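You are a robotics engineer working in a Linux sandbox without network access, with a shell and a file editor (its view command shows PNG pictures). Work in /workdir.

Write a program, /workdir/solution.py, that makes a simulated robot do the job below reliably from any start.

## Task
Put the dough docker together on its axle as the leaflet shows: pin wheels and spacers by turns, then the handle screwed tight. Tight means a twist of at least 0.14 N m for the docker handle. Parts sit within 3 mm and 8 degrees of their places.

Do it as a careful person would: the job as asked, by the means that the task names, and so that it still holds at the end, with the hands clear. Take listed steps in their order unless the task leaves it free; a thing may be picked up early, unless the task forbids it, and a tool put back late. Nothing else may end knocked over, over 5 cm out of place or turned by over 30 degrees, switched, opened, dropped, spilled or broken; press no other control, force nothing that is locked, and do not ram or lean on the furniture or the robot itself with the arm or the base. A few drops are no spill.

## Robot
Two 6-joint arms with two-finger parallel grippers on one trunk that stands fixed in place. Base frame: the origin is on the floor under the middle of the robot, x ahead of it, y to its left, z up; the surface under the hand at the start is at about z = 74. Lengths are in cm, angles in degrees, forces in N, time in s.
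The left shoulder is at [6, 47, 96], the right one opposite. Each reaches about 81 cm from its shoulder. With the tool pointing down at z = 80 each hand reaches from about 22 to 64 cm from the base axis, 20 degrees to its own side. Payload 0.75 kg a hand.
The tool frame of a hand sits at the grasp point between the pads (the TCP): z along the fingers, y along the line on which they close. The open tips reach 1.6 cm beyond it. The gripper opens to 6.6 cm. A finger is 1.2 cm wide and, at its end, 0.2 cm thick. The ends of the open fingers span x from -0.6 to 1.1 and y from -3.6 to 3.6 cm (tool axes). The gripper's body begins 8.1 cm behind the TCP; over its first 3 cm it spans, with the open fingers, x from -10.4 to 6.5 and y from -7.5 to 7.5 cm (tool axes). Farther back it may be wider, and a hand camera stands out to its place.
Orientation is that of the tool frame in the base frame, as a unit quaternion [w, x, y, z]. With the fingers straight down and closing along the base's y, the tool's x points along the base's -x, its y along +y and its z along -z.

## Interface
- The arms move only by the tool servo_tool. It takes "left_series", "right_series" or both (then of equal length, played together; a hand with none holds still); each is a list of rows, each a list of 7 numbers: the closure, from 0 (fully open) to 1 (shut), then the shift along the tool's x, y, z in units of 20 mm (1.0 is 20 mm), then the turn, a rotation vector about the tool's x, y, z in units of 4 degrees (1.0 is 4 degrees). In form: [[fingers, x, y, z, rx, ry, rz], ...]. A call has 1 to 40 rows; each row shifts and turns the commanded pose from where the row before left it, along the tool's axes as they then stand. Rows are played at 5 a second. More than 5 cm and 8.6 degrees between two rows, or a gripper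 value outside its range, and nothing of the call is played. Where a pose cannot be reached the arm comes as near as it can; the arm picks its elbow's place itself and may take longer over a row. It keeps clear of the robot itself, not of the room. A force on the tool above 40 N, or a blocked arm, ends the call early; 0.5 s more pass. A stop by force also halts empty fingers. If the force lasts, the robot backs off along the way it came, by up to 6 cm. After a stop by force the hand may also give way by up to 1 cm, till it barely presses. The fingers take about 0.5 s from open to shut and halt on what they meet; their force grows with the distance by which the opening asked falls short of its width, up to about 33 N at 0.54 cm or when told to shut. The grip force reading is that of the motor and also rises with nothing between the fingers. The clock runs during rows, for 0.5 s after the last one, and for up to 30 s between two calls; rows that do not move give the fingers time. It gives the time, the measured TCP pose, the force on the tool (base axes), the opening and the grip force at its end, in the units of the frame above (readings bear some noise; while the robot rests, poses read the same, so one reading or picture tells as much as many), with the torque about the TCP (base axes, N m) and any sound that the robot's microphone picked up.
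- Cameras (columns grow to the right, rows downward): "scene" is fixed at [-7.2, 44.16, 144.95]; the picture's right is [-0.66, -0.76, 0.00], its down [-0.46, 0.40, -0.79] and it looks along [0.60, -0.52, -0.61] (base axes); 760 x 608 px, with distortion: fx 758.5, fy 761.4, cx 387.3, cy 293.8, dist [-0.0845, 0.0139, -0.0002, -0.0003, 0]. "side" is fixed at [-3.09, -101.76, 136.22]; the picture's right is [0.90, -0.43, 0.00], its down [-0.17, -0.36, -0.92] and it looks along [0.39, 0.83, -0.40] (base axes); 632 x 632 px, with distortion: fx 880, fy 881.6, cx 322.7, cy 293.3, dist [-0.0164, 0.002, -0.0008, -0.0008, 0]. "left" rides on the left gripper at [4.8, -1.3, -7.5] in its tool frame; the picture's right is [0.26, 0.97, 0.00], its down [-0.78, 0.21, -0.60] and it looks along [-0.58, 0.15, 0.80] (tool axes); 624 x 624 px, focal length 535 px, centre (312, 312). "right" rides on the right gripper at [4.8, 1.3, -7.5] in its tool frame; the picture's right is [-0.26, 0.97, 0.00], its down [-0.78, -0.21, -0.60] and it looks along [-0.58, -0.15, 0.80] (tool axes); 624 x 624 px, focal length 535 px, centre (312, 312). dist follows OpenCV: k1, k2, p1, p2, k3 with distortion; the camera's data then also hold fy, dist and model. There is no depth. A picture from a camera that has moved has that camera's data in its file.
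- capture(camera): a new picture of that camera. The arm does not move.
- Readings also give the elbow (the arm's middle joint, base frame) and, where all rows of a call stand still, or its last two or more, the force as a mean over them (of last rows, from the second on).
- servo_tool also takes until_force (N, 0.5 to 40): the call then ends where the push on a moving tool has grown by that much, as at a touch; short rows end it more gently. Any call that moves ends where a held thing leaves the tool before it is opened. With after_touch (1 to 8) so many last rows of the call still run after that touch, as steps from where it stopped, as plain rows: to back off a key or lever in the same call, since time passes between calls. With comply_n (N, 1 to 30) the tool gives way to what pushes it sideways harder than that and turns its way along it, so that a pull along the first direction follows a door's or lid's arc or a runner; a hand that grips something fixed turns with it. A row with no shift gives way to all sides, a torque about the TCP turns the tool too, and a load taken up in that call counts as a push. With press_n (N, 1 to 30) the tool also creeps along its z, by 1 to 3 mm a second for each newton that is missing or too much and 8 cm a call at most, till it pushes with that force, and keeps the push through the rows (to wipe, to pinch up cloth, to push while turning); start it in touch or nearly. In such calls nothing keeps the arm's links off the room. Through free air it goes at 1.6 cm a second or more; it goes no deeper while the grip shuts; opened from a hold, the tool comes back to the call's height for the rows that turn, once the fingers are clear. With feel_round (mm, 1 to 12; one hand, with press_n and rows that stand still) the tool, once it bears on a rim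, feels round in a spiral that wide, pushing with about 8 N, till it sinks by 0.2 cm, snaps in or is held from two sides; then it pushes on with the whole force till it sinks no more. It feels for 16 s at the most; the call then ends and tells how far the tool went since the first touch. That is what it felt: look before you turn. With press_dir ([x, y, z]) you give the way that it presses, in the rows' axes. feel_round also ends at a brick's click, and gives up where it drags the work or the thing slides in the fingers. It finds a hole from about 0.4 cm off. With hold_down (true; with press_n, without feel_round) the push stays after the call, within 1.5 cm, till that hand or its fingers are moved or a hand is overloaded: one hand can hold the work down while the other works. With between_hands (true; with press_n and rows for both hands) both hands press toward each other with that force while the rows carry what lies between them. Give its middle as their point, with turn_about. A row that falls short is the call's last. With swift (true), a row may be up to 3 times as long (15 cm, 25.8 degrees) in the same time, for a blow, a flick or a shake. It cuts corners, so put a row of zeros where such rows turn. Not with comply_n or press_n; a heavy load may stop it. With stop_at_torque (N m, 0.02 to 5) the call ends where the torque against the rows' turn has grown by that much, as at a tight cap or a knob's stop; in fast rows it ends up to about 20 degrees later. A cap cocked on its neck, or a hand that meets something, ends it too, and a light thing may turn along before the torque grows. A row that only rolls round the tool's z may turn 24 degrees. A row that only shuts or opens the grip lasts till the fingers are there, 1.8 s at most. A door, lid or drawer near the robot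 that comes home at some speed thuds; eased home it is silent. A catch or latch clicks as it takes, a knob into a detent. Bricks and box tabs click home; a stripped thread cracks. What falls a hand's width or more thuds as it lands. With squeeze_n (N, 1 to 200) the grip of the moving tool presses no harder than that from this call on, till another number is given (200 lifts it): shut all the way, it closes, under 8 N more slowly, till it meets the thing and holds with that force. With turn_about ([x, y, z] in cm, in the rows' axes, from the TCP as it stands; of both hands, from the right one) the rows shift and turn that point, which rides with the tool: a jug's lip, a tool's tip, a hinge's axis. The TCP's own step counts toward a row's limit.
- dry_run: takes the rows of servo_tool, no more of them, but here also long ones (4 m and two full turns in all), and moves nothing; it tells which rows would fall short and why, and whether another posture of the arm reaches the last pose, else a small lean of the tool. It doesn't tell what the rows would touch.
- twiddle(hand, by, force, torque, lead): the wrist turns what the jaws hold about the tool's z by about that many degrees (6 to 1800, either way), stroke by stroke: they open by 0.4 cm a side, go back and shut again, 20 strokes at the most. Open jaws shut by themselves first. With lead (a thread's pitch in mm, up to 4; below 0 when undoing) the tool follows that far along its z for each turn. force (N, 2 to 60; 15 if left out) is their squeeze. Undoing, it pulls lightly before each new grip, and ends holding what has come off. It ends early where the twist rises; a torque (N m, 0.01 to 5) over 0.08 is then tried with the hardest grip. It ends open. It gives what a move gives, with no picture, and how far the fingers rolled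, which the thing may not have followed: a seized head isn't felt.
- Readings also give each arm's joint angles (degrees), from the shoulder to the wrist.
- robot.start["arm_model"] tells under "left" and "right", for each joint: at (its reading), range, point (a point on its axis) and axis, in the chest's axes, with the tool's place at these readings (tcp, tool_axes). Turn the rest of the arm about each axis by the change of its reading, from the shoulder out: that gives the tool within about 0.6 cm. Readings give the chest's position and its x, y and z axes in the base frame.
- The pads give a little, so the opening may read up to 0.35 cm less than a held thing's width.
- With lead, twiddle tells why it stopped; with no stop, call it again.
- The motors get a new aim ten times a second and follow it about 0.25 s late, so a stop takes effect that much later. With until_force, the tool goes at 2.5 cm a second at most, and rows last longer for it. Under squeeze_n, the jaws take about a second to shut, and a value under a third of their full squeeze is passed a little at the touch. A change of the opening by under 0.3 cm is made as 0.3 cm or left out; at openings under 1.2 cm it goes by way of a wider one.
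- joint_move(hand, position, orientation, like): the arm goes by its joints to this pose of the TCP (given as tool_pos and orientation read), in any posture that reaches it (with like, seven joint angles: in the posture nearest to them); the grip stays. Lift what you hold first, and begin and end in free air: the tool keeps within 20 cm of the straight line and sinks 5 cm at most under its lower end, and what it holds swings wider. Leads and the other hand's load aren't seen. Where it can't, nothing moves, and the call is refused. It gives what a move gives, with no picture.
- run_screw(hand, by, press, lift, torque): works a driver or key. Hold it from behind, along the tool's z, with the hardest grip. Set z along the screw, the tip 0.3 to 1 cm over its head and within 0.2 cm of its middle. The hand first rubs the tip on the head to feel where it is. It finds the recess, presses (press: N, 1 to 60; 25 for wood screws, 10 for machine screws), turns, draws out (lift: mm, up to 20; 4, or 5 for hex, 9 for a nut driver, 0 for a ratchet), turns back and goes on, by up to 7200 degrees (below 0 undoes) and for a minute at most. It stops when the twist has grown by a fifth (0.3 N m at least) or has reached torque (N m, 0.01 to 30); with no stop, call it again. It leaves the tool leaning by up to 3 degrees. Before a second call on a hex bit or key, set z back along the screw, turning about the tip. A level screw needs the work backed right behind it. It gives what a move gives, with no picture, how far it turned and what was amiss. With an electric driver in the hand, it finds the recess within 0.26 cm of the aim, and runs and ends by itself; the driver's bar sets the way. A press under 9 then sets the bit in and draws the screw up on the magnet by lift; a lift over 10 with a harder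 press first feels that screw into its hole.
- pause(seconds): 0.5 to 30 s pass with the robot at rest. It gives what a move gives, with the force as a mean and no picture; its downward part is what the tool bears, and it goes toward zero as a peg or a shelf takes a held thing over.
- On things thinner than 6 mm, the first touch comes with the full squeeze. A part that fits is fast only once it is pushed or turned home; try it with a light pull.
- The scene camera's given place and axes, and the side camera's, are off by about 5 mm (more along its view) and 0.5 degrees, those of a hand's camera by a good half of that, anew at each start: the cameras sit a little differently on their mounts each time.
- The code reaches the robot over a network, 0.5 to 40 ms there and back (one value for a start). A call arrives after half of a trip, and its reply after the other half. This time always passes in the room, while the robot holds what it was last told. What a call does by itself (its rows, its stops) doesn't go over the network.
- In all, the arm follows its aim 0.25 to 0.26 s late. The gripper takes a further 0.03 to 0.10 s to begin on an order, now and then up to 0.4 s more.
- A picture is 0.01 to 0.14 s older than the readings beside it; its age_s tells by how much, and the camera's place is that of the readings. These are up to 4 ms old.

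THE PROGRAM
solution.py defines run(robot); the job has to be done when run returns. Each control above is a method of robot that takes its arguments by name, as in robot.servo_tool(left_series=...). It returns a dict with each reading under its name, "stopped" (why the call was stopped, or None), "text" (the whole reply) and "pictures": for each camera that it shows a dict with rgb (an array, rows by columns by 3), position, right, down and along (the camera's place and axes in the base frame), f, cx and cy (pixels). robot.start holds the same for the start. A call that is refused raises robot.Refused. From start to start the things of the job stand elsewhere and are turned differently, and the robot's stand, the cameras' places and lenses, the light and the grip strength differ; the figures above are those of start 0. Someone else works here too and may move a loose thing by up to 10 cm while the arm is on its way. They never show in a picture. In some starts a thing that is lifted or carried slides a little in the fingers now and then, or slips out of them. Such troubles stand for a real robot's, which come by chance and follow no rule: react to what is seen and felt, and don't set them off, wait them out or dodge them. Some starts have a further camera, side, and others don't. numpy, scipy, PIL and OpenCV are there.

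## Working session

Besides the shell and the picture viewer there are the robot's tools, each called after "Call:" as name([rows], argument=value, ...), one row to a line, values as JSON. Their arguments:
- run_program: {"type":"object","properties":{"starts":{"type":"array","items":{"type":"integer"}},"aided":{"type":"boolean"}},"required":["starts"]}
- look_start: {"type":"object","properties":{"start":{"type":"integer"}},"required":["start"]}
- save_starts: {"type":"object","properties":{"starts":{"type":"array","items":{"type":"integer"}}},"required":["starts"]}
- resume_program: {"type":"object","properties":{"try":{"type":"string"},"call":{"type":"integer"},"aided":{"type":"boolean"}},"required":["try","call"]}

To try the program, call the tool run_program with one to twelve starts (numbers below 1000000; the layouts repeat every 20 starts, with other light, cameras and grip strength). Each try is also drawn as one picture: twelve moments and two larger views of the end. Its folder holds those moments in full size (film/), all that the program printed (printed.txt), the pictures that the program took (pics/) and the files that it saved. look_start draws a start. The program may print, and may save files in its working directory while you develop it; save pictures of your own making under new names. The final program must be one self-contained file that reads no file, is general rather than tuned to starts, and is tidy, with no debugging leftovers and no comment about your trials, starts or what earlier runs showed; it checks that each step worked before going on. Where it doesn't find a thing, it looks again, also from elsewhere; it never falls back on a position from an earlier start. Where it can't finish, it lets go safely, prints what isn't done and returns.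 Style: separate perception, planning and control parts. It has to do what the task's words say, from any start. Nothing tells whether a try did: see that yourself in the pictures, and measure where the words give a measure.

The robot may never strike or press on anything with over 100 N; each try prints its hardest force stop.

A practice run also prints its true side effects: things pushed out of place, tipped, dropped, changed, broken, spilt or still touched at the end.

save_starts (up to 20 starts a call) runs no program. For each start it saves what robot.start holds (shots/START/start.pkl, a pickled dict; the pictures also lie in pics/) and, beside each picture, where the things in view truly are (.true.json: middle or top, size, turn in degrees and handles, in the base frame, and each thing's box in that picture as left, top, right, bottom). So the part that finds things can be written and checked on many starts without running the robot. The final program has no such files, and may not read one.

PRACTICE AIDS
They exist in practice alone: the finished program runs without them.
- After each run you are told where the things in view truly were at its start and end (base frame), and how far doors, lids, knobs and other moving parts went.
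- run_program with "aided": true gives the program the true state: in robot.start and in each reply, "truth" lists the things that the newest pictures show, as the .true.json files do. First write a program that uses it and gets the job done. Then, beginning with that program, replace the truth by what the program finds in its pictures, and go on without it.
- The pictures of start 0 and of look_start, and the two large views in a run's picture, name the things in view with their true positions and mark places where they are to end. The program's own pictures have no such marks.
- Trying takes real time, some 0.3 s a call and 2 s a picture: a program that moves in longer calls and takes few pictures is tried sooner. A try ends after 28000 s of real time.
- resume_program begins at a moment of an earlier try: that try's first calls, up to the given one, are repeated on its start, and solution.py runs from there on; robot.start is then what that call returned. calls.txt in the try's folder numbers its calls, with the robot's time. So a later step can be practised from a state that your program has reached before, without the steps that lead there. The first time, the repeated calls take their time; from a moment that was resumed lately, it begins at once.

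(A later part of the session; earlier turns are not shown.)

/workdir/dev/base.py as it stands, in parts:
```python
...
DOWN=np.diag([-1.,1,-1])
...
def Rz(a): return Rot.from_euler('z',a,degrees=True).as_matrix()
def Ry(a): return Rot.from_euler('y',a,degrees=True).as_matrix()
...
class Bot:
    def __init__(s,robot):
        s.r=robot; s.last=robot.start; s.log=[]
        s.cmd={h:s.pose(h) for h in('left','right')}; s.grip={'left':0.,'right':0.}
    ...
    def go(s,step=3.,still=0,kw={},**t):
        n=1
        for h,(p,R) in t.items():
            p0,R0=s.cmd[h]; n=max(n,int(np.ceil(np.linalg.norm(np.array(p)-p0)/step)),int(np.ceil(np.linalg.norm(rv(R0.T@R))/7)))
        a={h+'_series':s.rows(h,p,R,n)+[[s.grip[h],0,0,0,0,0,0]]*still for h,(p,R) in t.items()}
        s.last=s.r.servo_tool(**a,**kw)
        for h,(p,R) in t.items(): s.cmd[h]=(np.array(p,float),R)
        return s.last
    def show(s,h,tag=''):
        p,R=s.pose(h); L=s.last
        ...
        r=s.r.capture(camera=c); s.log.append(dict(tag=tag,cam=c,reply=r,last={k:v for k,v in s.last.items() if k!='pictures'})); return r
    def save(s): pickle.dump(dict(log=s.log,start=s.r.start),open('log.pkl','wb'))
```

Call:
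run_program(starts=[1,3], aided=true)

```text
start 1: the program ran to its end; ended at 44 s after 62 calls; force stops 0; side effects: none; picture: runs/003_start1/film.png
truly, at the start (base frame, cm): pin wheel middle [30.8, 4.9, 76.7], turned -87.0 degrees; spacer middle [32.5, -27.3, 76.5], turned -12.0 degrees; pin wheel middle [39.6, 5.4, 76.7], turned -76.0 degrees; spacer middle [30.9, -35.1, 76.5], turned -12.0 degrees; pin wheel middle [48.4, 5.9, 76.7], turned -65.0 degrees; spacer middle [39.9, -28.8, 76.5], turned -12.0 degrees; pin wheel middle [34.7, 14.4, 76.7], turned -54.0 degrees; spacer middle [38.3, -36.6, 76.5], turned -12.0 degrees; pin wheel middle [43.5, 14.8, 76.7], turned -43.0 degrees; docker handle middle [47.4, -34.4, 79.8], turned -102.0 degrees; docker axle middle [45.5, -15.5, 84.9], turned -90.0 degrees; peg board middle [39.3, 10.0, 75.4], turned -87.0 degrees; peg board middle [39.6, -32.8, 75.4], turned -102.0 degrees
truly, at the end (base frame, cm): pin wheel middle [30.8, 4.9, 76.7], turned -87.0 degrees; spacer middle [32.5, -27.3, 76.5], turned -12.0 degrees; pin wheel middle [39.6, 5.4, 76.7], turned -76.0 degrees; spacer middle [30.9, -35.1, 76.5], turned -12.0 degrees; pin wheel middle [48.4, 5.9, 76.7], turned -65.0 degrees; spacer middle [39.9, -28.8, 76.5], turned -12.0 degrees; pin wheel middle [34.7, 14.4, 76.7], turned -54.0 degrees; spacer middle [38.3, -36.6, 76.5], turned -12.0 degrees; pin wheel middle [43.5, 14.8, 76.7], turned -43.0 degrees; docker handle middle [47.4, -34.4, 79.8], turned -102.0 degrees; peg board middle [39.6, -32.8, 75.4], turned -102.0 degrees; docker axle middle [45.5, -15.5, 84.9], turned -90.0 degrees; peg board middle [39.3, 10.0, 75.4], turned -87.0 degrees
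 
 left t 15.5 cmd [27.4   6.08 98.  ] err [-0.04 -0.14 -0.98] rot [ 0.46 -0.57 -0.11] F [2.0, -3.9, -1.1] T [0.0, 0.01, -0.02] w 6.6 0.0 
 right t 15.5 cmd [ 27.4  -29.77  98.  ] err [0.18 0.16 0.07] rot [0.46 0.11 0.  ] F [2.7, 1.2, 0.2] T [0.03, -0.03, 0.05] w 6.6 0.1 
 left t 17.3 cmd [37.4   6.08 96.  ] err [-0.43 -0.   -0.19] rot [ 0.36 -0.99  0.07] F [-4.5, 4.9, -1.2] T [0.01, -0.07, 0.01] w 6.6 0.0 
 right t 17.3 cmd [ 37.4  -29.77  96.  ] err [ 0.    0.13 -0.03] rot [0.13 0.17 0.1 ] F [-3.7, -0.7, -1.9] T [-0.03, -0.07, -0.01] w 6.6 0.2 
 left t 21.0 cmd [ 35.5 -15.5 100. ] err [-1.13 14.86  1.1 ] rot [-0.34 -1.26 -0.34] F [-0.2, -0.2, 0.5] T [0.03, 0.01, -0.05] w 6.6 0.0 
 left t 21.9 cmd [ 40.5 -15.5  98. ] err [-6.09 14.79  2.64] rot [ 0.   -1.15 -0.23] F [-1.2, 1.1, 0.1] T [-0.03, -0.01, -0.01] w 6.6 0.1 
 left t 22.6 cmd [ 45.5 -15.5  98. ] err [-10.91  14.84   2.37] rot [ 0.34 -0.92 -0.34] F [-0.9, 0.5, 1.0] T [-0.03, 0.01, 0.06] w 6.6 0.1 
 left t 23.4 cmd [ 48.  -15.5  98. ] err [-13.11  14.85   2.22] rot [ 0.   -1.03 -0.23] F [-0.1, -0.5, -0.7] T [0.04, 0.01, 0.02] w 6.6 0.1 
 left t 24.6 cmd [ 45.5 -15.5  98. ] err [-12.65  14.99   1.08] rot [ 0.92 -0.57 -0.34] F [4.7, -7.0, 1.1] T [0.01, 0.02, -0.02] w 6.6 0.1 
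 left t 25.9 cmd [ 45.5 -15.5  93. ] err [-12.6   14.87   1.17] rot [ 0.92 -0.57 -0.34] F [2.6, -5.2, 0.9] T [0.03, 0.05, -0.06] w 6.6 0.1 
 left t 27.5 cmd [ 45.5 -15.5 100. ] err [-12.67  14.98   2.62] rot [-0.69 -1.49 -0.11] F [0.1, 1.1, 0.2] T [-0.02, -0.03, 0.0] w 6.6 0.0 
 right t 33.3 cmd [ 35.5 -15.5 100. ] err [-0.12 -0.34  0.27] rot [0.   0.11 0.  ] F [-2.2, -3.8, -2.1] T [0.05, -0.02, 0.03] w 6.6 0.2 
 right t 34.7 cmd [ 40.5 -15.5  98. ] err [-0.23 -0.12  0.03] rot [ 0.    0.23 -0.23] F [-4.0, -2.6, -0.5] T [0.02, 0.01, -0.08] w 6.6 0.1 
 right t 36.0 cmd [ 45.5 -15.5  98. ] err [-0.16 -0.22 -0.11] rot [ 0.    0.23 -0.23] F [-3.3, -2.3, -1.0] T [0.03, -0.02, -0.01] w 6.6 0.1 
 right t 37.2 cmd [ 48.  -15.5  98. ] err [-0.3  -0.09 -0.1 ] rot [ 0.    0.23 -0.23] F [-4.2, -3.7, -0.6] T [0.02, -0.03, -0.02] w 6.6 0.0 
 right t 38.4 cmd [ 45.5 -15.5  98. ] err [ 0.21 -0.25 -0.84] rot [-0.34  0.8   0.  ] F [4.8, 3.0, 0.8] T [-0.03, 0.01, 0.09] w 6.6 0.0 
 right t 39.7 cmd [ 45.5 -15.5  93. ] err [ 0.16 -0.3   0.31] rot [ 0.34 -0.11 -0.11] F [1.3, 0.9, 0.9] T [0.0, 0.02, 0.06] w 6.6 0.0 
 right t 41.3 cmd [ 45.5 -15.5 100. ] err [-0.08 -0.36 -0.87] rot [-0.69  1.15 -0.11] F [-1.0, -0.9, -1.0] T [0.0, -0.03, 0.02] w 6.6 0.0

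start 3: the program ran to its end; ended at 44 s after 62 calls; force stops 0; side effects: none; picture: runs/003_start3/film.png
truly, at the start (base frame, cm): pin wheel middle [28.7, 16.7, 76.7], turned -111.0 degrees; spacer middle [33.5, -21.0, 76.5], turned -12.0 degrees; pin wheel middle [36.9, 13.5, 76.7], turned -100.0 degrees; spacer middle [31.9, -28.9, 76.5], turned -12.0 degrees; pin wheel middle [45.1, 10.3, 76.7], turned -89.0 degrees; spacer middle [40.9, -22.5, 76.5], turned -12.0 degrees; pin wheel middle [36.2, 23.7, 76.7], turned -78.0 degrees; spacer middle [39.2, -30.4, 76.5], turned -12.0 degrees; pin wheel middle [44.4, 20.5, 76.7], turned -67.0 degrees; docker handle middle [48.4, -28.2, 79.8], turned -102.0 degrees; docker axle middle [40.5, -5.5, 84.9], turned -90.0 degrees; peg board middle [38.6, 17.8, 75.4], turned -111.0 degrees; peg board middle [40.5, -26.6, 75.4], turned -102.0 degrees; docker leaflet middle [71.5, -1.4, 87.3], turned -75.0 degrees
truly, at the end (base frame, cm): pin wheel middle [28.7, 16.7, 76.7], turned -111.0 degrees; spacer middle [33.5, -21.0, 76.5], turned -12.0 degrees; pin wheel middle [36.9, 13.5, 76.7], turned -100.0 degrees; spacer middle [31.9, -28.9, 76.5], turned -12.0 degrees; pin wheel middle [45.1, 10.3, 76.7], turned -89.0 degrees; spacer middle [40.9, -22.5, 76.5], turned -12.0 degrees; pin wheel middle [36.2, 23.7, 76.7], turned -78.0 degrees; spacer middle [39.2, -30.4, 76.5], turned -12.0 degrees; pin wheel middle [44.4, 20.5, 76.7], turned -67.0 degrees; docker handle middle [48.4, -28.2, 79.8], turned -102.0 degrees; peg board middle [40.5, -26.6, 75.4], turned -102.0 degrees; peg board middle [38.6, 17.8, 75.4], turned -111.0 degrees; docker axle middle [40.5, -5.5, 84.9], turned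 -90.0 degrees
 -0.02] w 6.6 0.0 
 left t 15.3 cmd [26.26 13.94 98.  ] err [ 0.33 -0.04 -0.29] rot [ 0.46  0.11 -0.11] F [1.3, -3.7, -0.5] T [0.04, -0.03, -0.05] w 6.6 0.1 
 right t 15.3 cmd [ 28.38 -23.53  98.  ] err [ 0.08 -0.06  0.03] rot [ 0.8  -0.11  0.  ] F [2.1, 1.2, -0.4] T [0.05, -0.02, 0.02] w 6.6 0.1 
 left t 17.1 cmd [36.26 13.94 96.  ] err [-0.17 -0.   -0.07] rot [ 0.51 -0.07  0.39] F [-2.6, 3.3, -0.8] T [0.02, -0.08, 0.03] w 6.6 0.1 
 right t 17.1 cmd [ 38.38 -23.53  96.  ] err [-0.4  -0.06  0.08] rot [ 0.44  0.06 -0.17] F [-2.7, -1.9, -0.6] T [-0.01, -0.04, -0.01] w 6.6 0.0 
 left t 21.2 cmd [ 30.5  -5.5 100. ] err [0.38 3.11 0.11] rot [ 0.57  0.   -0.34] F [-2.2, 3.0, -0.4] T [0.03, 0.05, -0.05] w 6.6 0.1 
 left t 21.9 cmd [35.5 -5.5 98. ] err [-4.17  3.01  1.87] rot [ 0.34 -0.11  0.  ] F [-1.0, 1.3, 0.0] T [-0.04, -0.02, 0.04] w 6.6 0.1 
 left t 22.6 cmd [40.5 -5.5 98. ] err [-8.89  3.13  1.81] rot [ 0.34 -0.11  0.  ] F [-0.4, 0.7, 0.5] T [-0.02, -0.04, 0.06] w 6.6 0.0 
 left t 23.4 cmd [43.  -5.5 98. ] err [-11.2    3.23   1.8 ] rot [ 0.34 -0.11  0.11] F [-0.8, 0.7, -0.2] T [0.03, 0.01, 0.07] w 6.6 0.2 
 left t 24.5 cmd [40.5 -5.5 98. ] err [-10.86   3.16   0.57] rot [ 1.15  0.23 -0.34] F [4.1, -7.2, 1.5] T [0.02, 0.04, -0.06] w 6.6 0.1 
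 left t 25.9 cmd [40.5 -5.5 93. ] err [-10.88   3.23   0.6 ] rot [ 1.15  0.23 -0.34] F [3.4, -7.3, 0.3] T [0.03, 0.02, -0.05] w 6.6 0.1 
 left t 27.4 cmd [ 40.5  -5.5 100. ] err [-10.91   3.25   1.57] rot [ 0.34 -0.23 -0.23] F [-2.3, 4.0, -1.7] T [-0.03, -0.01, -0.05] w 6.6 0.0 
 right t 33.1 cmd [ 30.5  -5.5 100. ] err [ 0.25 -0.28  0.08] rot [ 0.23 -0.23  0.34] F [-2.7, -4.3, -2.2] T [0.04, 0.01, 0.03] w 6.6 0.0 
 right t 34.5 cmd [35.5 -5.5 98. ] err [-0.17 -0.15  0.21] rot [ 0.23 -0.23 -0.23] F [-3.2, -4.8, -1.3] T [0.03, -0.01, -0.05] w 6.6 0.0 
 right t 35.8 cmd [40.5 -5.5 98. ] err [-0.09 -0.26  0.19] rot [ 0.23 -0.11 -0.23] F [-3.7, -5.1, -1.9] T [0.0, -0.06, -0.06] w 6.6 0.0 
 right t 37.0 cmd [43.  -5.5 98. ] err [ 0.13 -0.04  0.21] rot [ 0.23 -0.11 -0.23] F [-5.2, -6.0, -1.7] T [0.01, -0.07, -0.04] w 6.6 0.1 
 right t 38.1 cmd [40.5 -5.5 98. ] err [ 0.26  0.09 -0.92] rot [-0.34  0.46  0.46] F [4.8, 4.8, 1.5] T [-0.02, 0.01, 0.03] w 6.6 0.1 
 right t 39.4 cmd [40.5 -5.5 93. ] err [ 0.18  0.04 -0.67] rot [-0.23  0.34  0.46] F [4.2, 5.0, 0.4] T [-0.05, 0.0, 0.09] w 6.6 0.0 
 right t 41.0 cmd [ 40.5  -5.5 100. ] err [ 0.   -0.21  0.15] rot [ 0.23 -0.11  0.34] F [-4.8, -5.6, -0.9] T [0.07, -0.04, 0.02] w 6.6 0.1
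```

```bash
cd /workdir; ls runs; cat > dev/mos.py <<'E'
import sys,glob
from PIL import Image,ImageDraw
def mosaic(files,out,cols=6,sz=320):
    rows=(len(files)+cols-1)//cols
    W=Image.new('RGB',(cols*sz,rows*sz))
    for i,f in enumerate(files):
        im=Image.open(f) if isinstance(f,str) else Image.fromarray(f)
        im=im.convert('RGB'); k=sz/max(im.size); im=im.resize((int(im.size[0]*k),int(im.size[1]*k)),Image.LANCZOS)
        ImageDraw.Draw(im).text((3,3),f.split('/')[-1] if isinstance(f,str) else str(i),fill=(0,255,0))
        W.paste(im,((i%cols)*sz,(i//cols)*sz))
    W.save(out)
if __name__=='__main__':
    mosaic(sys.argv[3:],'/workdir/dev/m.png',int(sys.argv[1]),int(sys.argv[2]))
E
python3 dev/mos.py 8 240 $(ls runs/003*/pics/*.png | grep -v 000_)
```

```text
002_start0
003_start1
003_start3
```

View /workdir/dev/m.png

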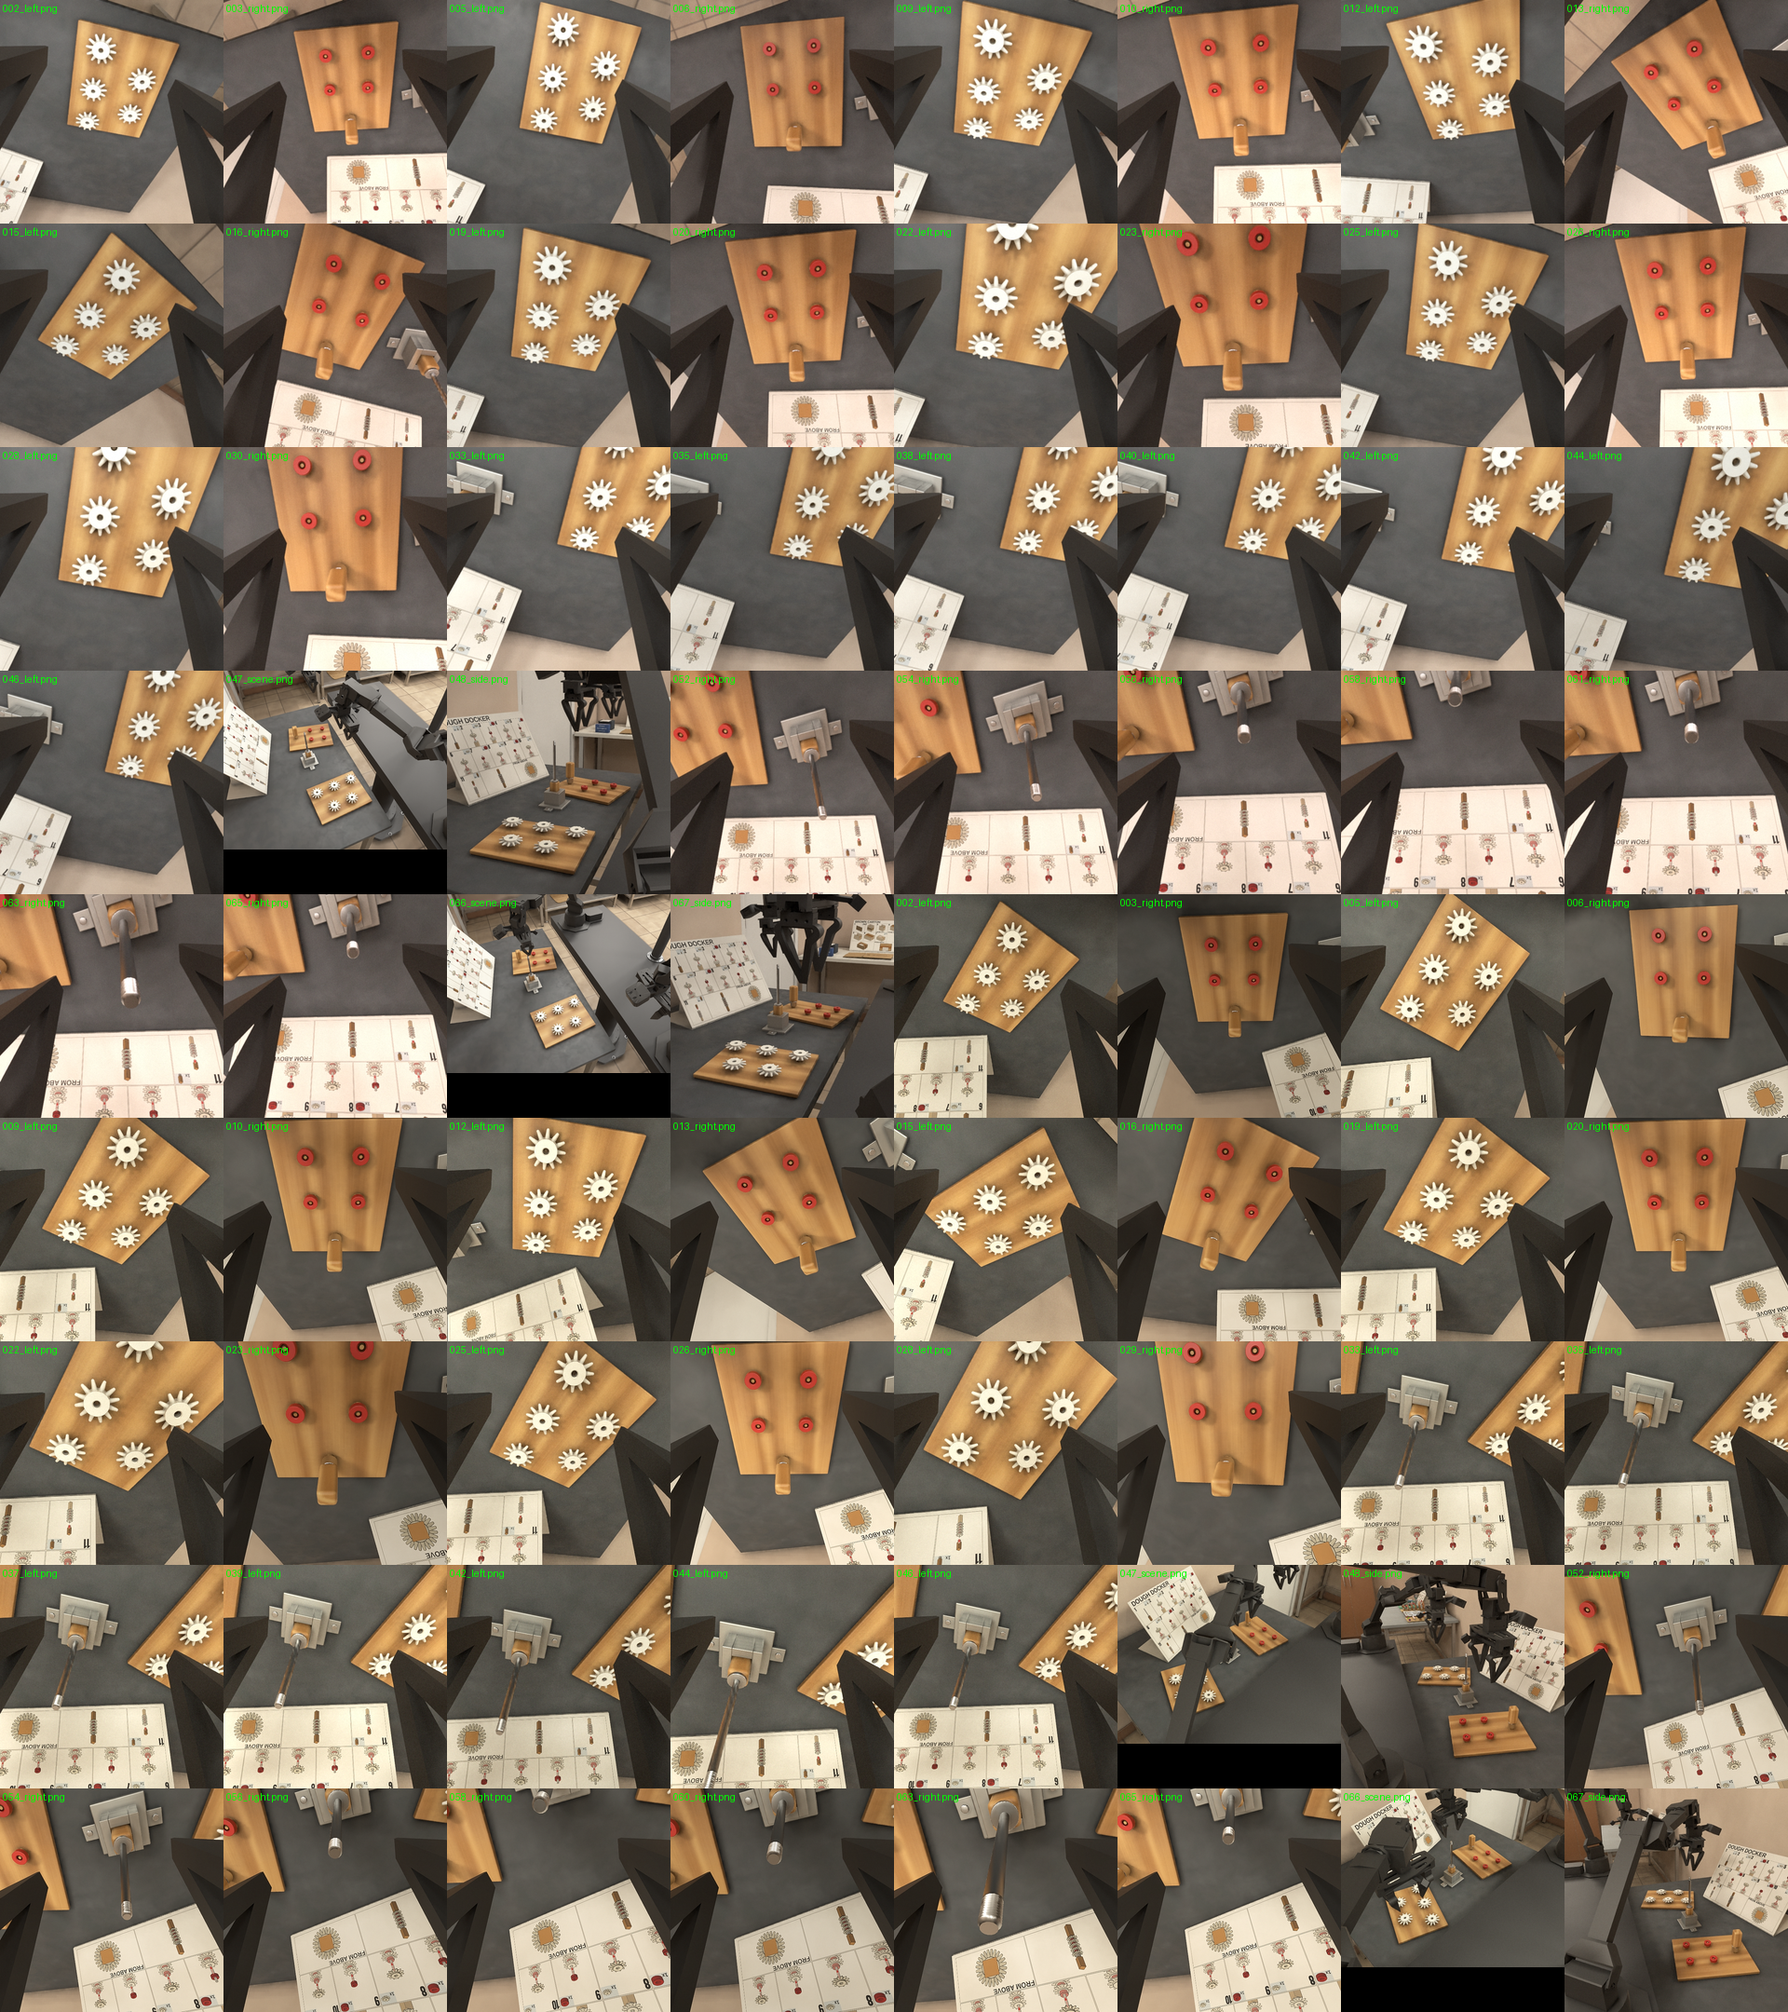

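```bash
cd /workdir; cat > dev/truth.py <<'E'
import json,glob,pickle,numpy as np
def truth(s):
    T={}
    for f in glob.glob(f'/workdir/shots/{s%20}/pics/*.true.json'):
        for t in json.load(open(f))['things']: T[(t['name'],tuple(t['centre']))]=t
    out={}
    for k in T: out.setdefault(k[0],[]).append(T[k])
    return out
if __name__=='__main__':
  np.set_printoptions(precision=0,suppress=True,linewidth=200)
  for s in range(20):
    T=truth(s); L=np.array([6,47]); R=np.array([6,-47])
    d=lambda n,S: np.array([np.linalg.norm(np.array(t['centre'][:2])-S) for t in T[n]]).round().astype(int)
    print(s,'axle L',d('docker axle',L),'R',d('docker axle',R),'| wheels L',d('pin wheel',L),'R',d('pin wheel',R),'| spacers R',d('spacer',R),'handle R',d('docker handle',R))
E
python3 dev/truth.py; python3 - <<'E'
import pickle
for s in range(20):
    d=pickle.load(open(f'/workdir/shots/{s}/start.pkl','rb')); m=d['arm_model']
    print(s,m['left']['point'][1],m['right']['point'][1],list(d['pictures']),[p['rgb'].shape for p in d['pictures'].values()],d['pictures']['left']['f'])
E
```

```text
0 axle L [69] R [61] | wheels L [46 53 61 45 53] R [69 73 78 79 83] | spacers R [48 44 54 50] handle R [60]
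1 axle L [74] R [51] | wheels L [49 53 59 43 49] R [58 62 68 68 72] | spacers R [33 28 38 34] handle R [43]
2 axle L [65] R [47] | wheels L [46 47 50 37 40] R [59 66 73 69 75] | spacers R [30 26 36 33] handle R [42]
3 axle L [63] R [54] | wheels L [38 46 54 38 47] R [68 68 69 77 78] | spacers R [38 32 43 37] handle R [46]
4 axle L [59] R [58] | wheels L [42 46 52 36 43] R [63 68 73 74 78] | spacers R [44 38 49 44] handle R [54]
5 axle L [76] R [44] | wheels L [58 64 70 54 61] R [50 53 57 60 63] | spacers R [24 21 31 28] handle R [37]
6 axle L [66] R [57] | wheels L [49 53 58 43 48] R [60 66 73 70 76] | spacers R [36 31 42 38] handle R [48]
7 axle L [60] R [51] | wheels L [46 48 51 38 41] R [63 70 77 72 79] | spacers R [31 28 38 36] handle R [45]
8 axle L [71] R [47] | wheels L [48 55 63 48 56] R [57 57 58 66 66] | spacers R [34 27 38 32] handle R [41]
9 axle L [74] R [51] | wheels L [57 60 65 50 55] R [51 57 63 61 66] | spacers R [41 34 45 39] handle R [48]
10 axle L [76] R [44] | wheels L [58 61 65 51 55] R [50 56 64 60 66] | spacers R [26 29 34 36] handle R [43]
11 axle L [65] R [47] | wheels L [46 50 55 40 45] R [60 65 71 70 75] | spacers R [26 22 32 29] handle R [38]
12 axle L [83] R [45] | wheels L [55 61 68 52 59] R [52 54 58 61 64] | spacers R [26 27 33 35] handle R [42]
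13 axle L [74] R [40] | wheels L [48 55 63 47 56] R [56 57 58 66 66] | spacers R [27 27 34 34] handle R [42]
14 axle L [78] R [48] | wheels L [59 64 71 55 61] R [51 56 61 62 66] | spacers R [35 31 42 38] handle R [48]
15 axle L [74] R [51] | wheels L [50 54 59 44 49] R [56 62 68 67 72] | spacers R [38 33 44 40] handle R [49]
16 axle L [56] R [55] | wheels L [39 46 54 39 47] R [67 67 69 76 77] | spacers R [38 35 45 42] handle R [51]
17 axle L [70] R [54] | wheels L [55 59 65 49 55] R [62 69 76 71 78] | spacers R [35 34 42 41] handle R [50]
18 axle L [66] R [57] | wheels L [48 55 63 47 55] R [68 71 75 78 81] | spacers R [35 33 42 40] handle R [49]
19 axle L [67] R [50] | wheels L [52 57 63 47 53] R [61 66 73 71 76] | spacers R [28 28 36 35] handle R [44]
0 [6.0, 47.0, 0.0] [6.0, -47.0, 0.0] ['scene', 'right', 'left', 'side'] [(608, 760, 3), (624, 624, 3), (624, 624, 3), (632, 632, 3)] 534.9
1 [6.0, 47.0, 0.0] [6.0, -47.0, 0.0] ['scene', 'right', 'left', 'side'] [(608, 760, 3), (624, 624, 3), (624, 624, 3), (632, 632, 3)] 534.9
2 [6.0, 47.0, 0.0] [6.0, -47.0, 0.0] ['scene', 'right', 'left', 'side'] [(608, 760, 3), (624, 624, 3), (624, 624, 3), (632, 632, 3)] 534.9
3 [6.0, 47.0, 0.0] [6.0, -47.0, 0.0] ['scene', 'right', 'left', 'side'] [(608, 760, 3), (624, 624, 3), (624, 624, 3), (632, 632, 3)] 534.9
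4 [6.0, 47.0, 0.0] [6.0, -47.0, 0.0] ['scene', 'right', 'left', 'side'] [(608, 760, 3), (624, 624, 3), (624, 624, 3), (632, 632, 3)] 534.9
5 [6.0, 47.0, 0.0] [6.0, -47.0, 0.0] ['scene', 'right', 'left', 'side'] [(608, 760, 3), (624, 624, 3), (624, 624, 3), (632, 632, 3)] 534.9
6 [6.0, 47.0, 0.0] [6.0, -47.0, 0.0] ['scene', 'right', 'left', 'side'] [(608, 760, 3), (624, 624, 3), (624, 624, 3), (632, 632, 3)] 534.9
7 [6.0, 47.0, 0.0] [6.0, -47.0, 0.0] ['scene', 'right', 'left', 'side'] [(608, 760, 3), (624, 624, 3), (624, 624, 3), (632, 632, 3)] 534.9
8 [6.0, 47.0, 0.0] [6.0, -47.0, 0.0] ['scene', 'right', 'left', 'side'] [(608, 760, 3), (624, 624, 3), (624, 624, 3), (632, 632, 3)] 534.9
9 [6.0, 47.0, 0.0] [6.0, -47.0, 0.0] ['scene', 'right', 'left', 'side'] [(608, 760, 3), (624, 624, 3), (624, 624, 3), (632, 632, 3)] 534.9
10 [6.0, 47.0, 0.0] [6.0, -47.0, 0.0] ['scene', 'right', 'left', 'side'] [(608, 760, 3), (624, 624, 3), (624, 624, 3), (632, 632, 3)] 534.9
11 [6.0, 47.0, 0.0] [6.0, -47.0, 0.0] ['scene', 'right', 'left', 'side'] [(608, 760, 3), (624, 624, 3), (624, 624, 3), (632, 632, 3)] 534.9
12 [6.0, 47.0, 0.0] [6.0, -47.0, 0.0] ['scene', 'right', 'left', 'side'] [(608, 760, 3), (624, 624, 3), (624, 624, 3), (632, 632, 3)] 534.9
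13 [6.0, 47.0, 0.0] [6.0, -47.0, 0.0] ['scene', 'right', 'left', 'side'] [(608, 760, 3), (624, 624, 3), (624, 624, 3), (632, 632, 3)] 534.9
14 [6.0, 47.0, 0.0] [6.0, -47.0, 0.0] ['scene', 'right', 'left', 'side'] [(608, 760, 3), (624, 624, 3), (624, 624, 3), (632, 632, 3)] 534.9
15 [6.0, 47.0, 0.0] [6.0, -47.0, 0.0] ['scene', 'right', 'left', 'side'] [(608, 760, 3), (624, 624, 3), (624, 624, 3), (632, 632, 3)] 534.9
16 [6.0, 47.0, 0.0] [6.0, -47.0, 0.0] ['scene', 'right', 'left', 'side'] [(608, 760, 3), (624, 624, 3), (624, 624, 3), (632, 632, 3)] 534.9
17 [6.0, 47.0, 0.0] [6.0, -47.0, 0.0] ['scene', 'right', 'left', 'side'] [(608, 760, 3), (624, 624, 3), (624, 624, 3), (632, 632, 3)] 534.9
18 [6.0, 47.0, 0.0] [6.0, -47.0, 0.0] ['scene', 'right', 'left', 'side'] [(608, 760, 3), (624, 624, 3), (624, 624, 3), (632, 632, 3)] 534.9
19 [6.0, 47.0, 0.0] [6.0, -47.0, 0.0] ['scene', 'right', 'left', 'side'] [(608, 760, 3), (624, 624, 3), (624, 624, 3), (632, 632, 3)] 534.9
```

View /workdir/runs/003_start1/pics/067_side.png

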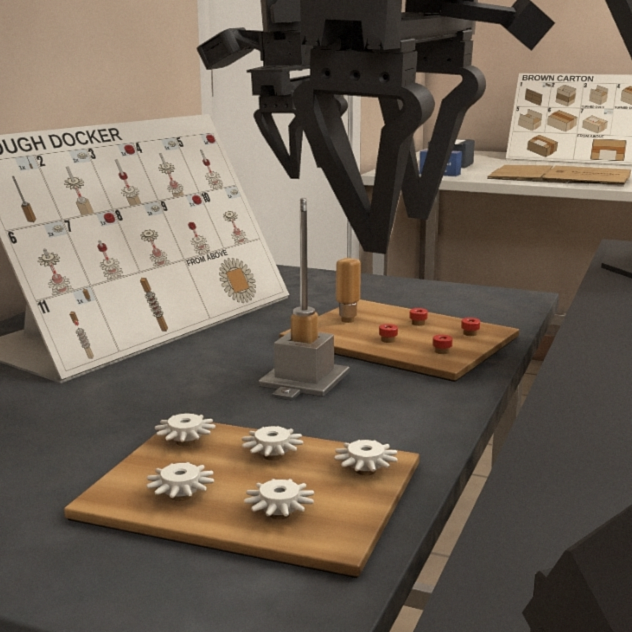

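```bash
cd /workdir
cat > dev/vis.py <<'E'
import numpy as np, cv2, pickle
from scipy.spatial.transform import Rotation as Rot
from scipy.optimize import least_squares
from scipy import ndimage as ndi
np.set_printoptions(precision=2,suppress=True,linewidth=200)
def rot(v): return Rot.from_rotvec(v,degrees=True).as_matrix()
def rv(R): return Rot.from_matrix(R).as_rotvec(degrees=True)
def quat2R(q): return Rot.from_quat([q[1],q[2],q[3],q[0]]).as_matrix()
class Cam:
    def __init__(s,d):
        s.rgb=d['rgb']; s.p=np.array(d['position'],float); M=np.c_[d['right'],d['down'],d['along']]; u,_,v=np.linalg.svd(M); s.R=u@v
        s.f=d['f']; s.fy=d.get('fy',d['f']); s.c=np.array([d['cx'],d['cy']]); s.dist=np.array(d.get('dist',np.zeros(5)),float)
    def moved(s,x,about):
        import copy; c=copy.copy(s); R=rot(x[3:6]); c.R=R@s.R; c.p=about+R@(s.p-about)+x[:3]; return c
    def proj(s,P):
        Q=(np.asarray(P)-s.p)@s.R; x=Q[...,:2]/Q[...,2:]; r=(x**2).sum(-1,keepdims=True)
        return x*(1+s.dist[0]*r+s.dist[1]*r*r)*[s.f,s.fy]+s.c-0.5
def samp(img,uv):
    return cv2.remap(img,uv[...,0].astype(np.float32),uv[...,1].astype(np.float32),cv2.INTER_LINEAR,borderMode=cv2.BORDER_REPLICATE)
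E
cat > dev/a2.py <<'E'
import sys; sys.path.insert(0,'dev')
from vis import *; from truth import truth
def centres(c,kind):
    im=c.rgb.astype(np.float32); r,g,b=im.transpose(2,0,1)
    m=((b>0.75*r)&(r>150)) if kind=='pin wheel' else ((g<0.45*r)&(r>80)&(g-b<0.12*r))
    m=ndi.binary_fill_holes(m); n,l,st,ce=cv2.connectedComponentsWithStats(m.astype(np.uint8))
    return ce[1:][st[1:,4]>300]
for run,s in(('003_start1',1),('003_start3',3)):
    L=pickle.load(open(f'runs/{run}/log.pkl','rb')); T=truth(s)
    for h,kind in(('left','pin wheel'),('right','spacer')):
      P=np.array([t['centre'] for t in T[kind]])
      B=min(T['peg board'],key=lambda t:np.linalg.norm(np.array(t['centre'])-P.mean(0)))
      for e in L['log']:
        if e['cam']!=h or e['tag']!='board': continue
        c=Cam(e['reply']['pictures'][h]); tcp=np.array(e['last'][h+'_tool_pos'])
        ce=centres(c,kind); uv=c.proj(P); j=np.argmin(np.linalg.norm(uv[:,None]-ce[None],axis=2),1); ok=(np.linalg.norm(uv-ce[j],axis=1)<60)&(ce[j].min(1)>50)
        f=lambda x:np.r_[(c.moved(x,tcp).proj(P[ok])-ce[j][ok]).ravel(),x[:3]/0.5,x[3:]/5]
        x=least_squares(f,np.zeros(6),loss='soft_l1').x
        # board edges
        im=c.rgb.astype(np.float32); w=cv2.GaussianBlur(im[...,0]-im[...,2],(0,0),0.7)
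        cs=np.array([[-9.5,-12.5],[9.5,-12.5],[9.5,12.5],[-9.5,12.5]]); t=np.linspace(.04,.96,40)[:,None]
        E=np.vstack([cs[i]*(1-t)+cs[(i+1)%4]*t for i in range(4)]); D=np.vstack([np.tile(cs[(i+1)%4]-cs[i],(40,1)) for i in range(4)])
        Rb=rot([0,0,B['yaw']]); E=np.c_[E,0*E[:,0]]@Rb.T+[B['centre'][0],B['centre'][1],75.2]; D=np.c_[D,0*D[:,0]]@Rb.T
        for rng in(25,10,5,4):
            cc=c.moved(x,tcp); uv=cc.proj(E); tt=cc.proj(E+D*.001)-uv; n=np.c_[tt[:,1],-tt[:,0]]; n/=np.linalg.norm(n,axis=1)[:,None]
            n*=np.sign(((uv-uv.mean(0))*n).sum(1))[:,None]
            o=np.arange(-rng,rng+.01,.25); pr=samp(w,uv[:,None]+n[:,None]*o[None,:,None]); g=-ndi.gaussian_filter1d(pr,3,axis=1,order=1)*4
            k=g.argmax(1); okk=(g.max(1)>12)&(uv.min(1)>5)&(uv.max(1)<618); q=uv+n*o[k][:,None]
            f2=lambda x:np.r_[((c.moved(x,tcp).proj(E)-q)*n).sum(1)[okk],f(x)*.3]
            r=least_squares(f2,x,loss='cauchy',f_scale=rng/8); x=r.x
        Rt=quat2R(e['last'][h+'_orientation'])
        print(s,h,np.array(e['last'][h+'_joint angles']),'dp',x[:3],'drot',x[3:],'tool',Rt.T@x[3:],'res %.2f %.2f'%(np.median(abs(r.fun)),np.abs(f(x)[:-6]).mean()))
E
python3 dev/a2.py
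```

```text
1 left [66.8 17.   0.  71.  -0.1 92.4 66.7] dp [ 0.21 -0.5   0.32] drot [-2.09 -0.41  0.79] tool [ 2.09 -0.4  -0.79] res 0.03 0.31
1 left [ 49.3  50.2   0.   17.2  17.3 125.1  58.1] dp [ 0.38 -0.74  1.73] drot [-4.63 -3.92  1.22] tool [ 4.8  -3.88  0.33] res 0.01 0.90
1 left [63.  21.1  0.  78.2 -0.9 82.  62.6] dp [ 0.08 -0.49  0.29] drot [-2.02 -0.66  0.77] tool [ 2.01 -0.65 -0.8 ] res 0.24 0.28
1 left [60.4 12.5  0.  90.4 -0.9 77.  35.8] dp [ 0.18 -0.54  0.31] drot [-2.15 -0.79  0.65] tool [ 1.62 -1.62 -0.68] res 0.02 0.36
1 left [65.5 30.4  0.  61.6 -1.  87.9 90.6] dp [-0.09 -0.3   0.23] drot [-2.2  -0.68  0.76] tool [ 2.27  0.32 -0.81] res 0.03 0.29
1 left [63.7 21.3  0.  77.7 -0.8 81.3 63.8] dp [ 0.11 -0.47  0.34] drot [-2.08 -0.63  0.8 ] tool [ 2.08 -0.62 -0.83] res 0.21 0.26
1 left [56.9 29.4  0.  74.5 -0.6 75.9 57.2] dp [-0.   -0.44  0.28] drot [-1.99 -1.07  0.74] tool [ 1.99 -1.06 -0.77] res 0.01 1.19
1 left [62.8 21.8  0.  77.  -0.7 81.3 62.8] dp [ 0.08 -0.46  0.31] drot [-2.07 -0.7   0.76] tool [ 2.06 -0.7  -0.79] res 0.18 0.31
1 left [ 48.9  42.    0.   46.4  10.5 101.1  50.2] dp [ 0.06 -0.35  0.03] drot [-1.49 -1.32  1.14] tool [ 1.72 -1.31 -0.76] res 0.02 1.27
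1 right [ 44.7 -21.6   0.  115.3   0.2  85.9  44.8] dp [ 0.7  -0.85  0.59] drot [-1.42  0.89 -2.34] tool [1.44 0.86 2.35] res 0.24 2.32
1 right [ 25.3   7.5   0.   86.9   9.2 103.5  26. ] dp [ 0.34 -0.64  0.54] drot [-2.22  0.95 -1.96] tool [1.41 0.93 2.61] res 0.01 1.17
1 right [ 38.6 -13.7   0.  119.8   0.6  73.7  38.6] dp [ 0.45 -0.74  0.54] drot [-1.45  0.9  -2.14] tool [1.45 0.87 2.15] res 0.23 2.44
1 right [ 45.9  -7.8   0.  114.3   0.3  73.5  70.8] dp [ 0.42 -0.68  0.51] drot [-1.59  0.69 -2.18] tool [ 1.73 -0.05  2.18] res 0.21 2.44
1 right [ 29.8 -18.9   0.  125.    0.6  73.6   4.7] dp [ 0.48 -0.68  0.47] drot [-1.24  0.98 -2.09] tool [0.73 1.39 2.1 ] res 0.06 1.97
1 right [ 38.3 -13.9   0.  120.8   0.5  73.3  38.1] dp [ 0.48 -0.72  0.54] drot [-1.43  0.91 -2.13] tool [1.42 0.9  2.14] res 0.22 2.47
1 right [ 32.5  -1.1   0.  119.1   0.5  62.3  32. ] dp [ 0.19 -0.61  0.5 ] drot [-1.4   0.79 -1.96] tool [1.38 0.79 1.97] res 0.01 1.64
1 right [ 38.5 -13.4   0.  119.8   0.5  73.3  38.4] dp [ 0.45 -0.75  0.53] drot [-1.41  0.88 -2.14] tool [1.41 0.86 2.15] res 0.22 2.39
1 right [25.2 11.6  0.  95.7  6.6 86.5 23.9] dp [ 0.32 -0.63  0.54] drot [-2.   1.  -1.9] tool [1.43 1.   2.36] res 0.02 1.19
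3 left [63.6  1.9  0.  91.4 -0.2 87.  63.5] dp [ 0.32 -0.02 -0.05] drot [ 0.09 -0.85 -2.29] tool [-0.09 -0.87  2.29] res 0.01 0.62
3 left [ 43.4  25.9   0.   59.9  14.  108.6  46.6] dp [ 0.04  0.17 -0.2 ] drot [-0.25 -0.73 -1.95] tool [-0.42 -0.74  1.91] res 0.02 0.97
3 left [58.   8.   0.  96.  -0.1 76.5 57.9] dp [ 0.19  0.02 -0.04] drot [ 0.16 -0.88 -2.55] tool [-0.17 -0.9   2.54] res 0.01 0.85
3 left [ 54.5   0.4   0.  105.5  -0.3  74.6  29.8] dp [ 0.35 -0.13  0.01] drot [ 0.44 -0.55 -2.61] tool [-0.65 -0.34  2.6 ] res 0.21 0.85
3 left [61.7 14.8  0.  86.  -0.3 79.3 86.4] dp [ 0.06  0.42 -0.02] drot [-0.48 -1.08 -2.65] tool [ 0.9  -0.78  2.65] res 0.24 1.90
3 left [58.8  7.9  0.  96.1 -0.3 76.5 59. ] dp [ 0.22  0.04 -0.03] drot [ 0.1  -0.84 -2.57] tool [-0.1  -0.87  2.56] res 0.01 0.79
3 left [51.5 16.3  0.  95.4 -0.1 68.7 51.7] dp [ 0.13 -0.02 -0.01] drot [ 0.28 -0.75 -2.71] tool [-0.28 -0.77  2.7 ] res 0.02 1.99
3 left [58.2  7.9  0.  96.  -0.2 76.6 58.1] dp [ 0.21  0.03 -0.04] drot [ 0.12 -0.84 -2.55] tool [-0.13 -0.86  2.55] res 0.00 0.97
3 left [43.3 26.7  0.  72.7  9.9 91.8 43.1] dp [ 0.06  0.13 -0.15] drot [-0.06 -0.67 -2.34] tool [-0.54 -0.69  2.27] res 0.01 1.63
3 right [ 52.1 -11.5   0.  106.9   0.2  84.2  52. ] dp [ 1.24 -0.01 -0.21] drot [-1.9  -1.05  0.79] tool [ 1.9  -1.04 -0.81] res 0.24 2.19
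3 right [ 32.1  15.3   0.   76.   11.3 105.3  33.5] dp [ 0.46  0.03 -0.58] drot [-2.47 -0.83  0.7 ] tool [ 2.56 -0.83  0.18] res 0.00 0.71
3 right [ 45.7  -4.3   0.  110.6   0.8  73.4  45. ] dp [ 0.9   0.04 -0.3 ] drot [-2.12 -1.03  1.29] tool [ 2.13 -0.99 -1.28] res 0.22 2.05
3 right [ 51.4   1.4   0.  103.8   0.3  74.4  76. ] dp [ 1.03 -0.08 -0.33] drot [-2.06 -1.17  1.18] tool [ 1.38 -1.91 -1.2 ] res 0.12 2.21
3 right [ 39.2 -10.8   0.  117.4   0.6  72.9  14. ] dp [ 0.74  0.07 -0.32] drot [-2.11 -0.94  1.33] tool [ 2.3   0.05 -1.34] res 0.01 1.73
3 right [ 45.9  -5.3   0.  111.5   0.5  73.4  45.6] dp [ 0.95  0.02 -0.29] drot [-2.09 -1.    1.25] tool [ 2.09 -0.98 -1.27] res 0.24 2.14
3 right [ 39.4   6.3   0.  109.6   0.6  63.9  39.2] dp [ 0.58  0.06 -0.32] drot [-2.14 -1.07  1.66] tool [ 2.14 -1.06 -1.66] res 0.01 2.04
3 right [ 45.9  -4.8   0.  111.1   0.6  73.1  45.6] dp [ 0.93  0.02 -0.29] drot [-2.09 -1.02  1.29] tool [ 2.09 -1.   -1.31] res 0.21 2.05
3 right [32.1 17.7  0.  86.6  8.3 88.4 30.9] dp [ 0.45 -0.01 -0.5 ] drot [-2.44 -0.86  1.26] tool [ 2.68 -0.86 -0.59] res 0.01 1.30
```

```bash
cd /workdir; cat >> dev/base.py <<'E'
class Kin:
    def __init__(s,m,chest):
        ix=[i for i,a in enumerate(m['axis']) if np.linalg.norm(a)>.5]; s.ix=ix
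        s.q0=np.array(m['at'])[ix]; s.pt=np.array(m['point'])[ix]+chest; s.ax=np.array(m['axis'])[ix]; s.ax/=np.linalg.norm(s.ax,axis=1)[:,None]
        s.tcp=np.array(m['tcp'])+chest; u,_,v=np.linalg.svd(np.array(m['tool_axes']).T); s.R0=u@v; s.rng=np.array(m['range'])[ix]
    def fk(s,q,jac=False):
        R=np.eye(3); t=np.zeros(3); A=[];P=[]
        Rs=Rot.from_rotvec(s.ax*(q-s.q0)[:,None],degrees=True).as_matrix()
        for i in range(6):
            A.append(R@s.ax[i]); P.append(R@s.pt[i]+t)
            t=t+R@(s.pt[i]-Rs[i]@s.pt[i]); R=R@Rs[i]
        p=R@s.tcp+t
        if not jac: return p,R@s.R0
        A=np.array(A);P=np.array(P)
        return p,R@s.R0,np.vstack([np.cross(A,p-P).T*np.pi/180,A.T])
    def ik(s,p,R,q):
        q=np.array(q,float)
        for i in range(40):
            p1,R1,J=s.fk(q,True); e=np.r_[p-p1,rv(R@R1.T)]
            if np.abs(e).max()<1e-4: break
            d=np.linalg.solve(J.T@J+1e-6*np.eye(6),J.T@e); q+=d*min(1,15/np.abs(d).max())
        return q
def tilted(h,p,th,turn=0):
    sh=np.array([6,47 if h=='left' else -47]); d=np.array(p[:2])-sh
    return Rz(np.degrees(np.arctan2(d[1],d[0]))+turn)@Ry(-th)@DOWN
E
python3 - <<'E'
import re
s=open('/workdir/dev/base.py').read()
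s=s.replace("        return s.last\n","        s.moves.append((dict(s.cmd),{k:v for k,v in s.last.items() if k not in('pictures','text')}))\n        return s.last\n").replace("s.log=[]","s.log=[]; s.moves=[]").replace("dict(log=s.log,","dict(log=s.log,moves=s.moves,")
open('/workdir/dev/base.py','w').write(s)
E
cat > dev/e3.py <<'E'
def run(robot):
    b=Bot(robot); K={h:Kin(robot.start['arm_model'][h],np.array([0,0,96.])) for h in('left','right')}
    P={'left':np.array([45,8,92.]),'right':np.array([42,-25,90.])}
    b.go(**{h:(P[h]+[0,0,10],tilted(h,P[h],35)) for h in P})
    b.go(**{h:(P[h],tilted(h,P[h],35)) for h in P})
    q={h:K[h].ik(*b.cmd[h],np.array(b.last[h+'_joint angles'])[K[h].ix]) for h in P}
    def to(d,still=0):
        b.go(**{h:K[h].fk(q[h]+d) for h in P},still=still)
    for d in list(np.arange(0,2.01,.25))+list(np.arange(1.75,-2.01,-.25))+[-1,0,2,-2,2,-2,0]: to(np.array([1,1,-1,1,1,1])*d)
    for d in [2,2,2,-2,-2,-2,0]: to(np.array([1,1,-1,1,1,1])*d,3)
    rng=np.random.default_rng(0)
    for i in range(30): to(rng.normal(0,1,6))
    b.save()
E
cat dev/base.py dev/e3.py > solution.py
```

```text
(no output)
```

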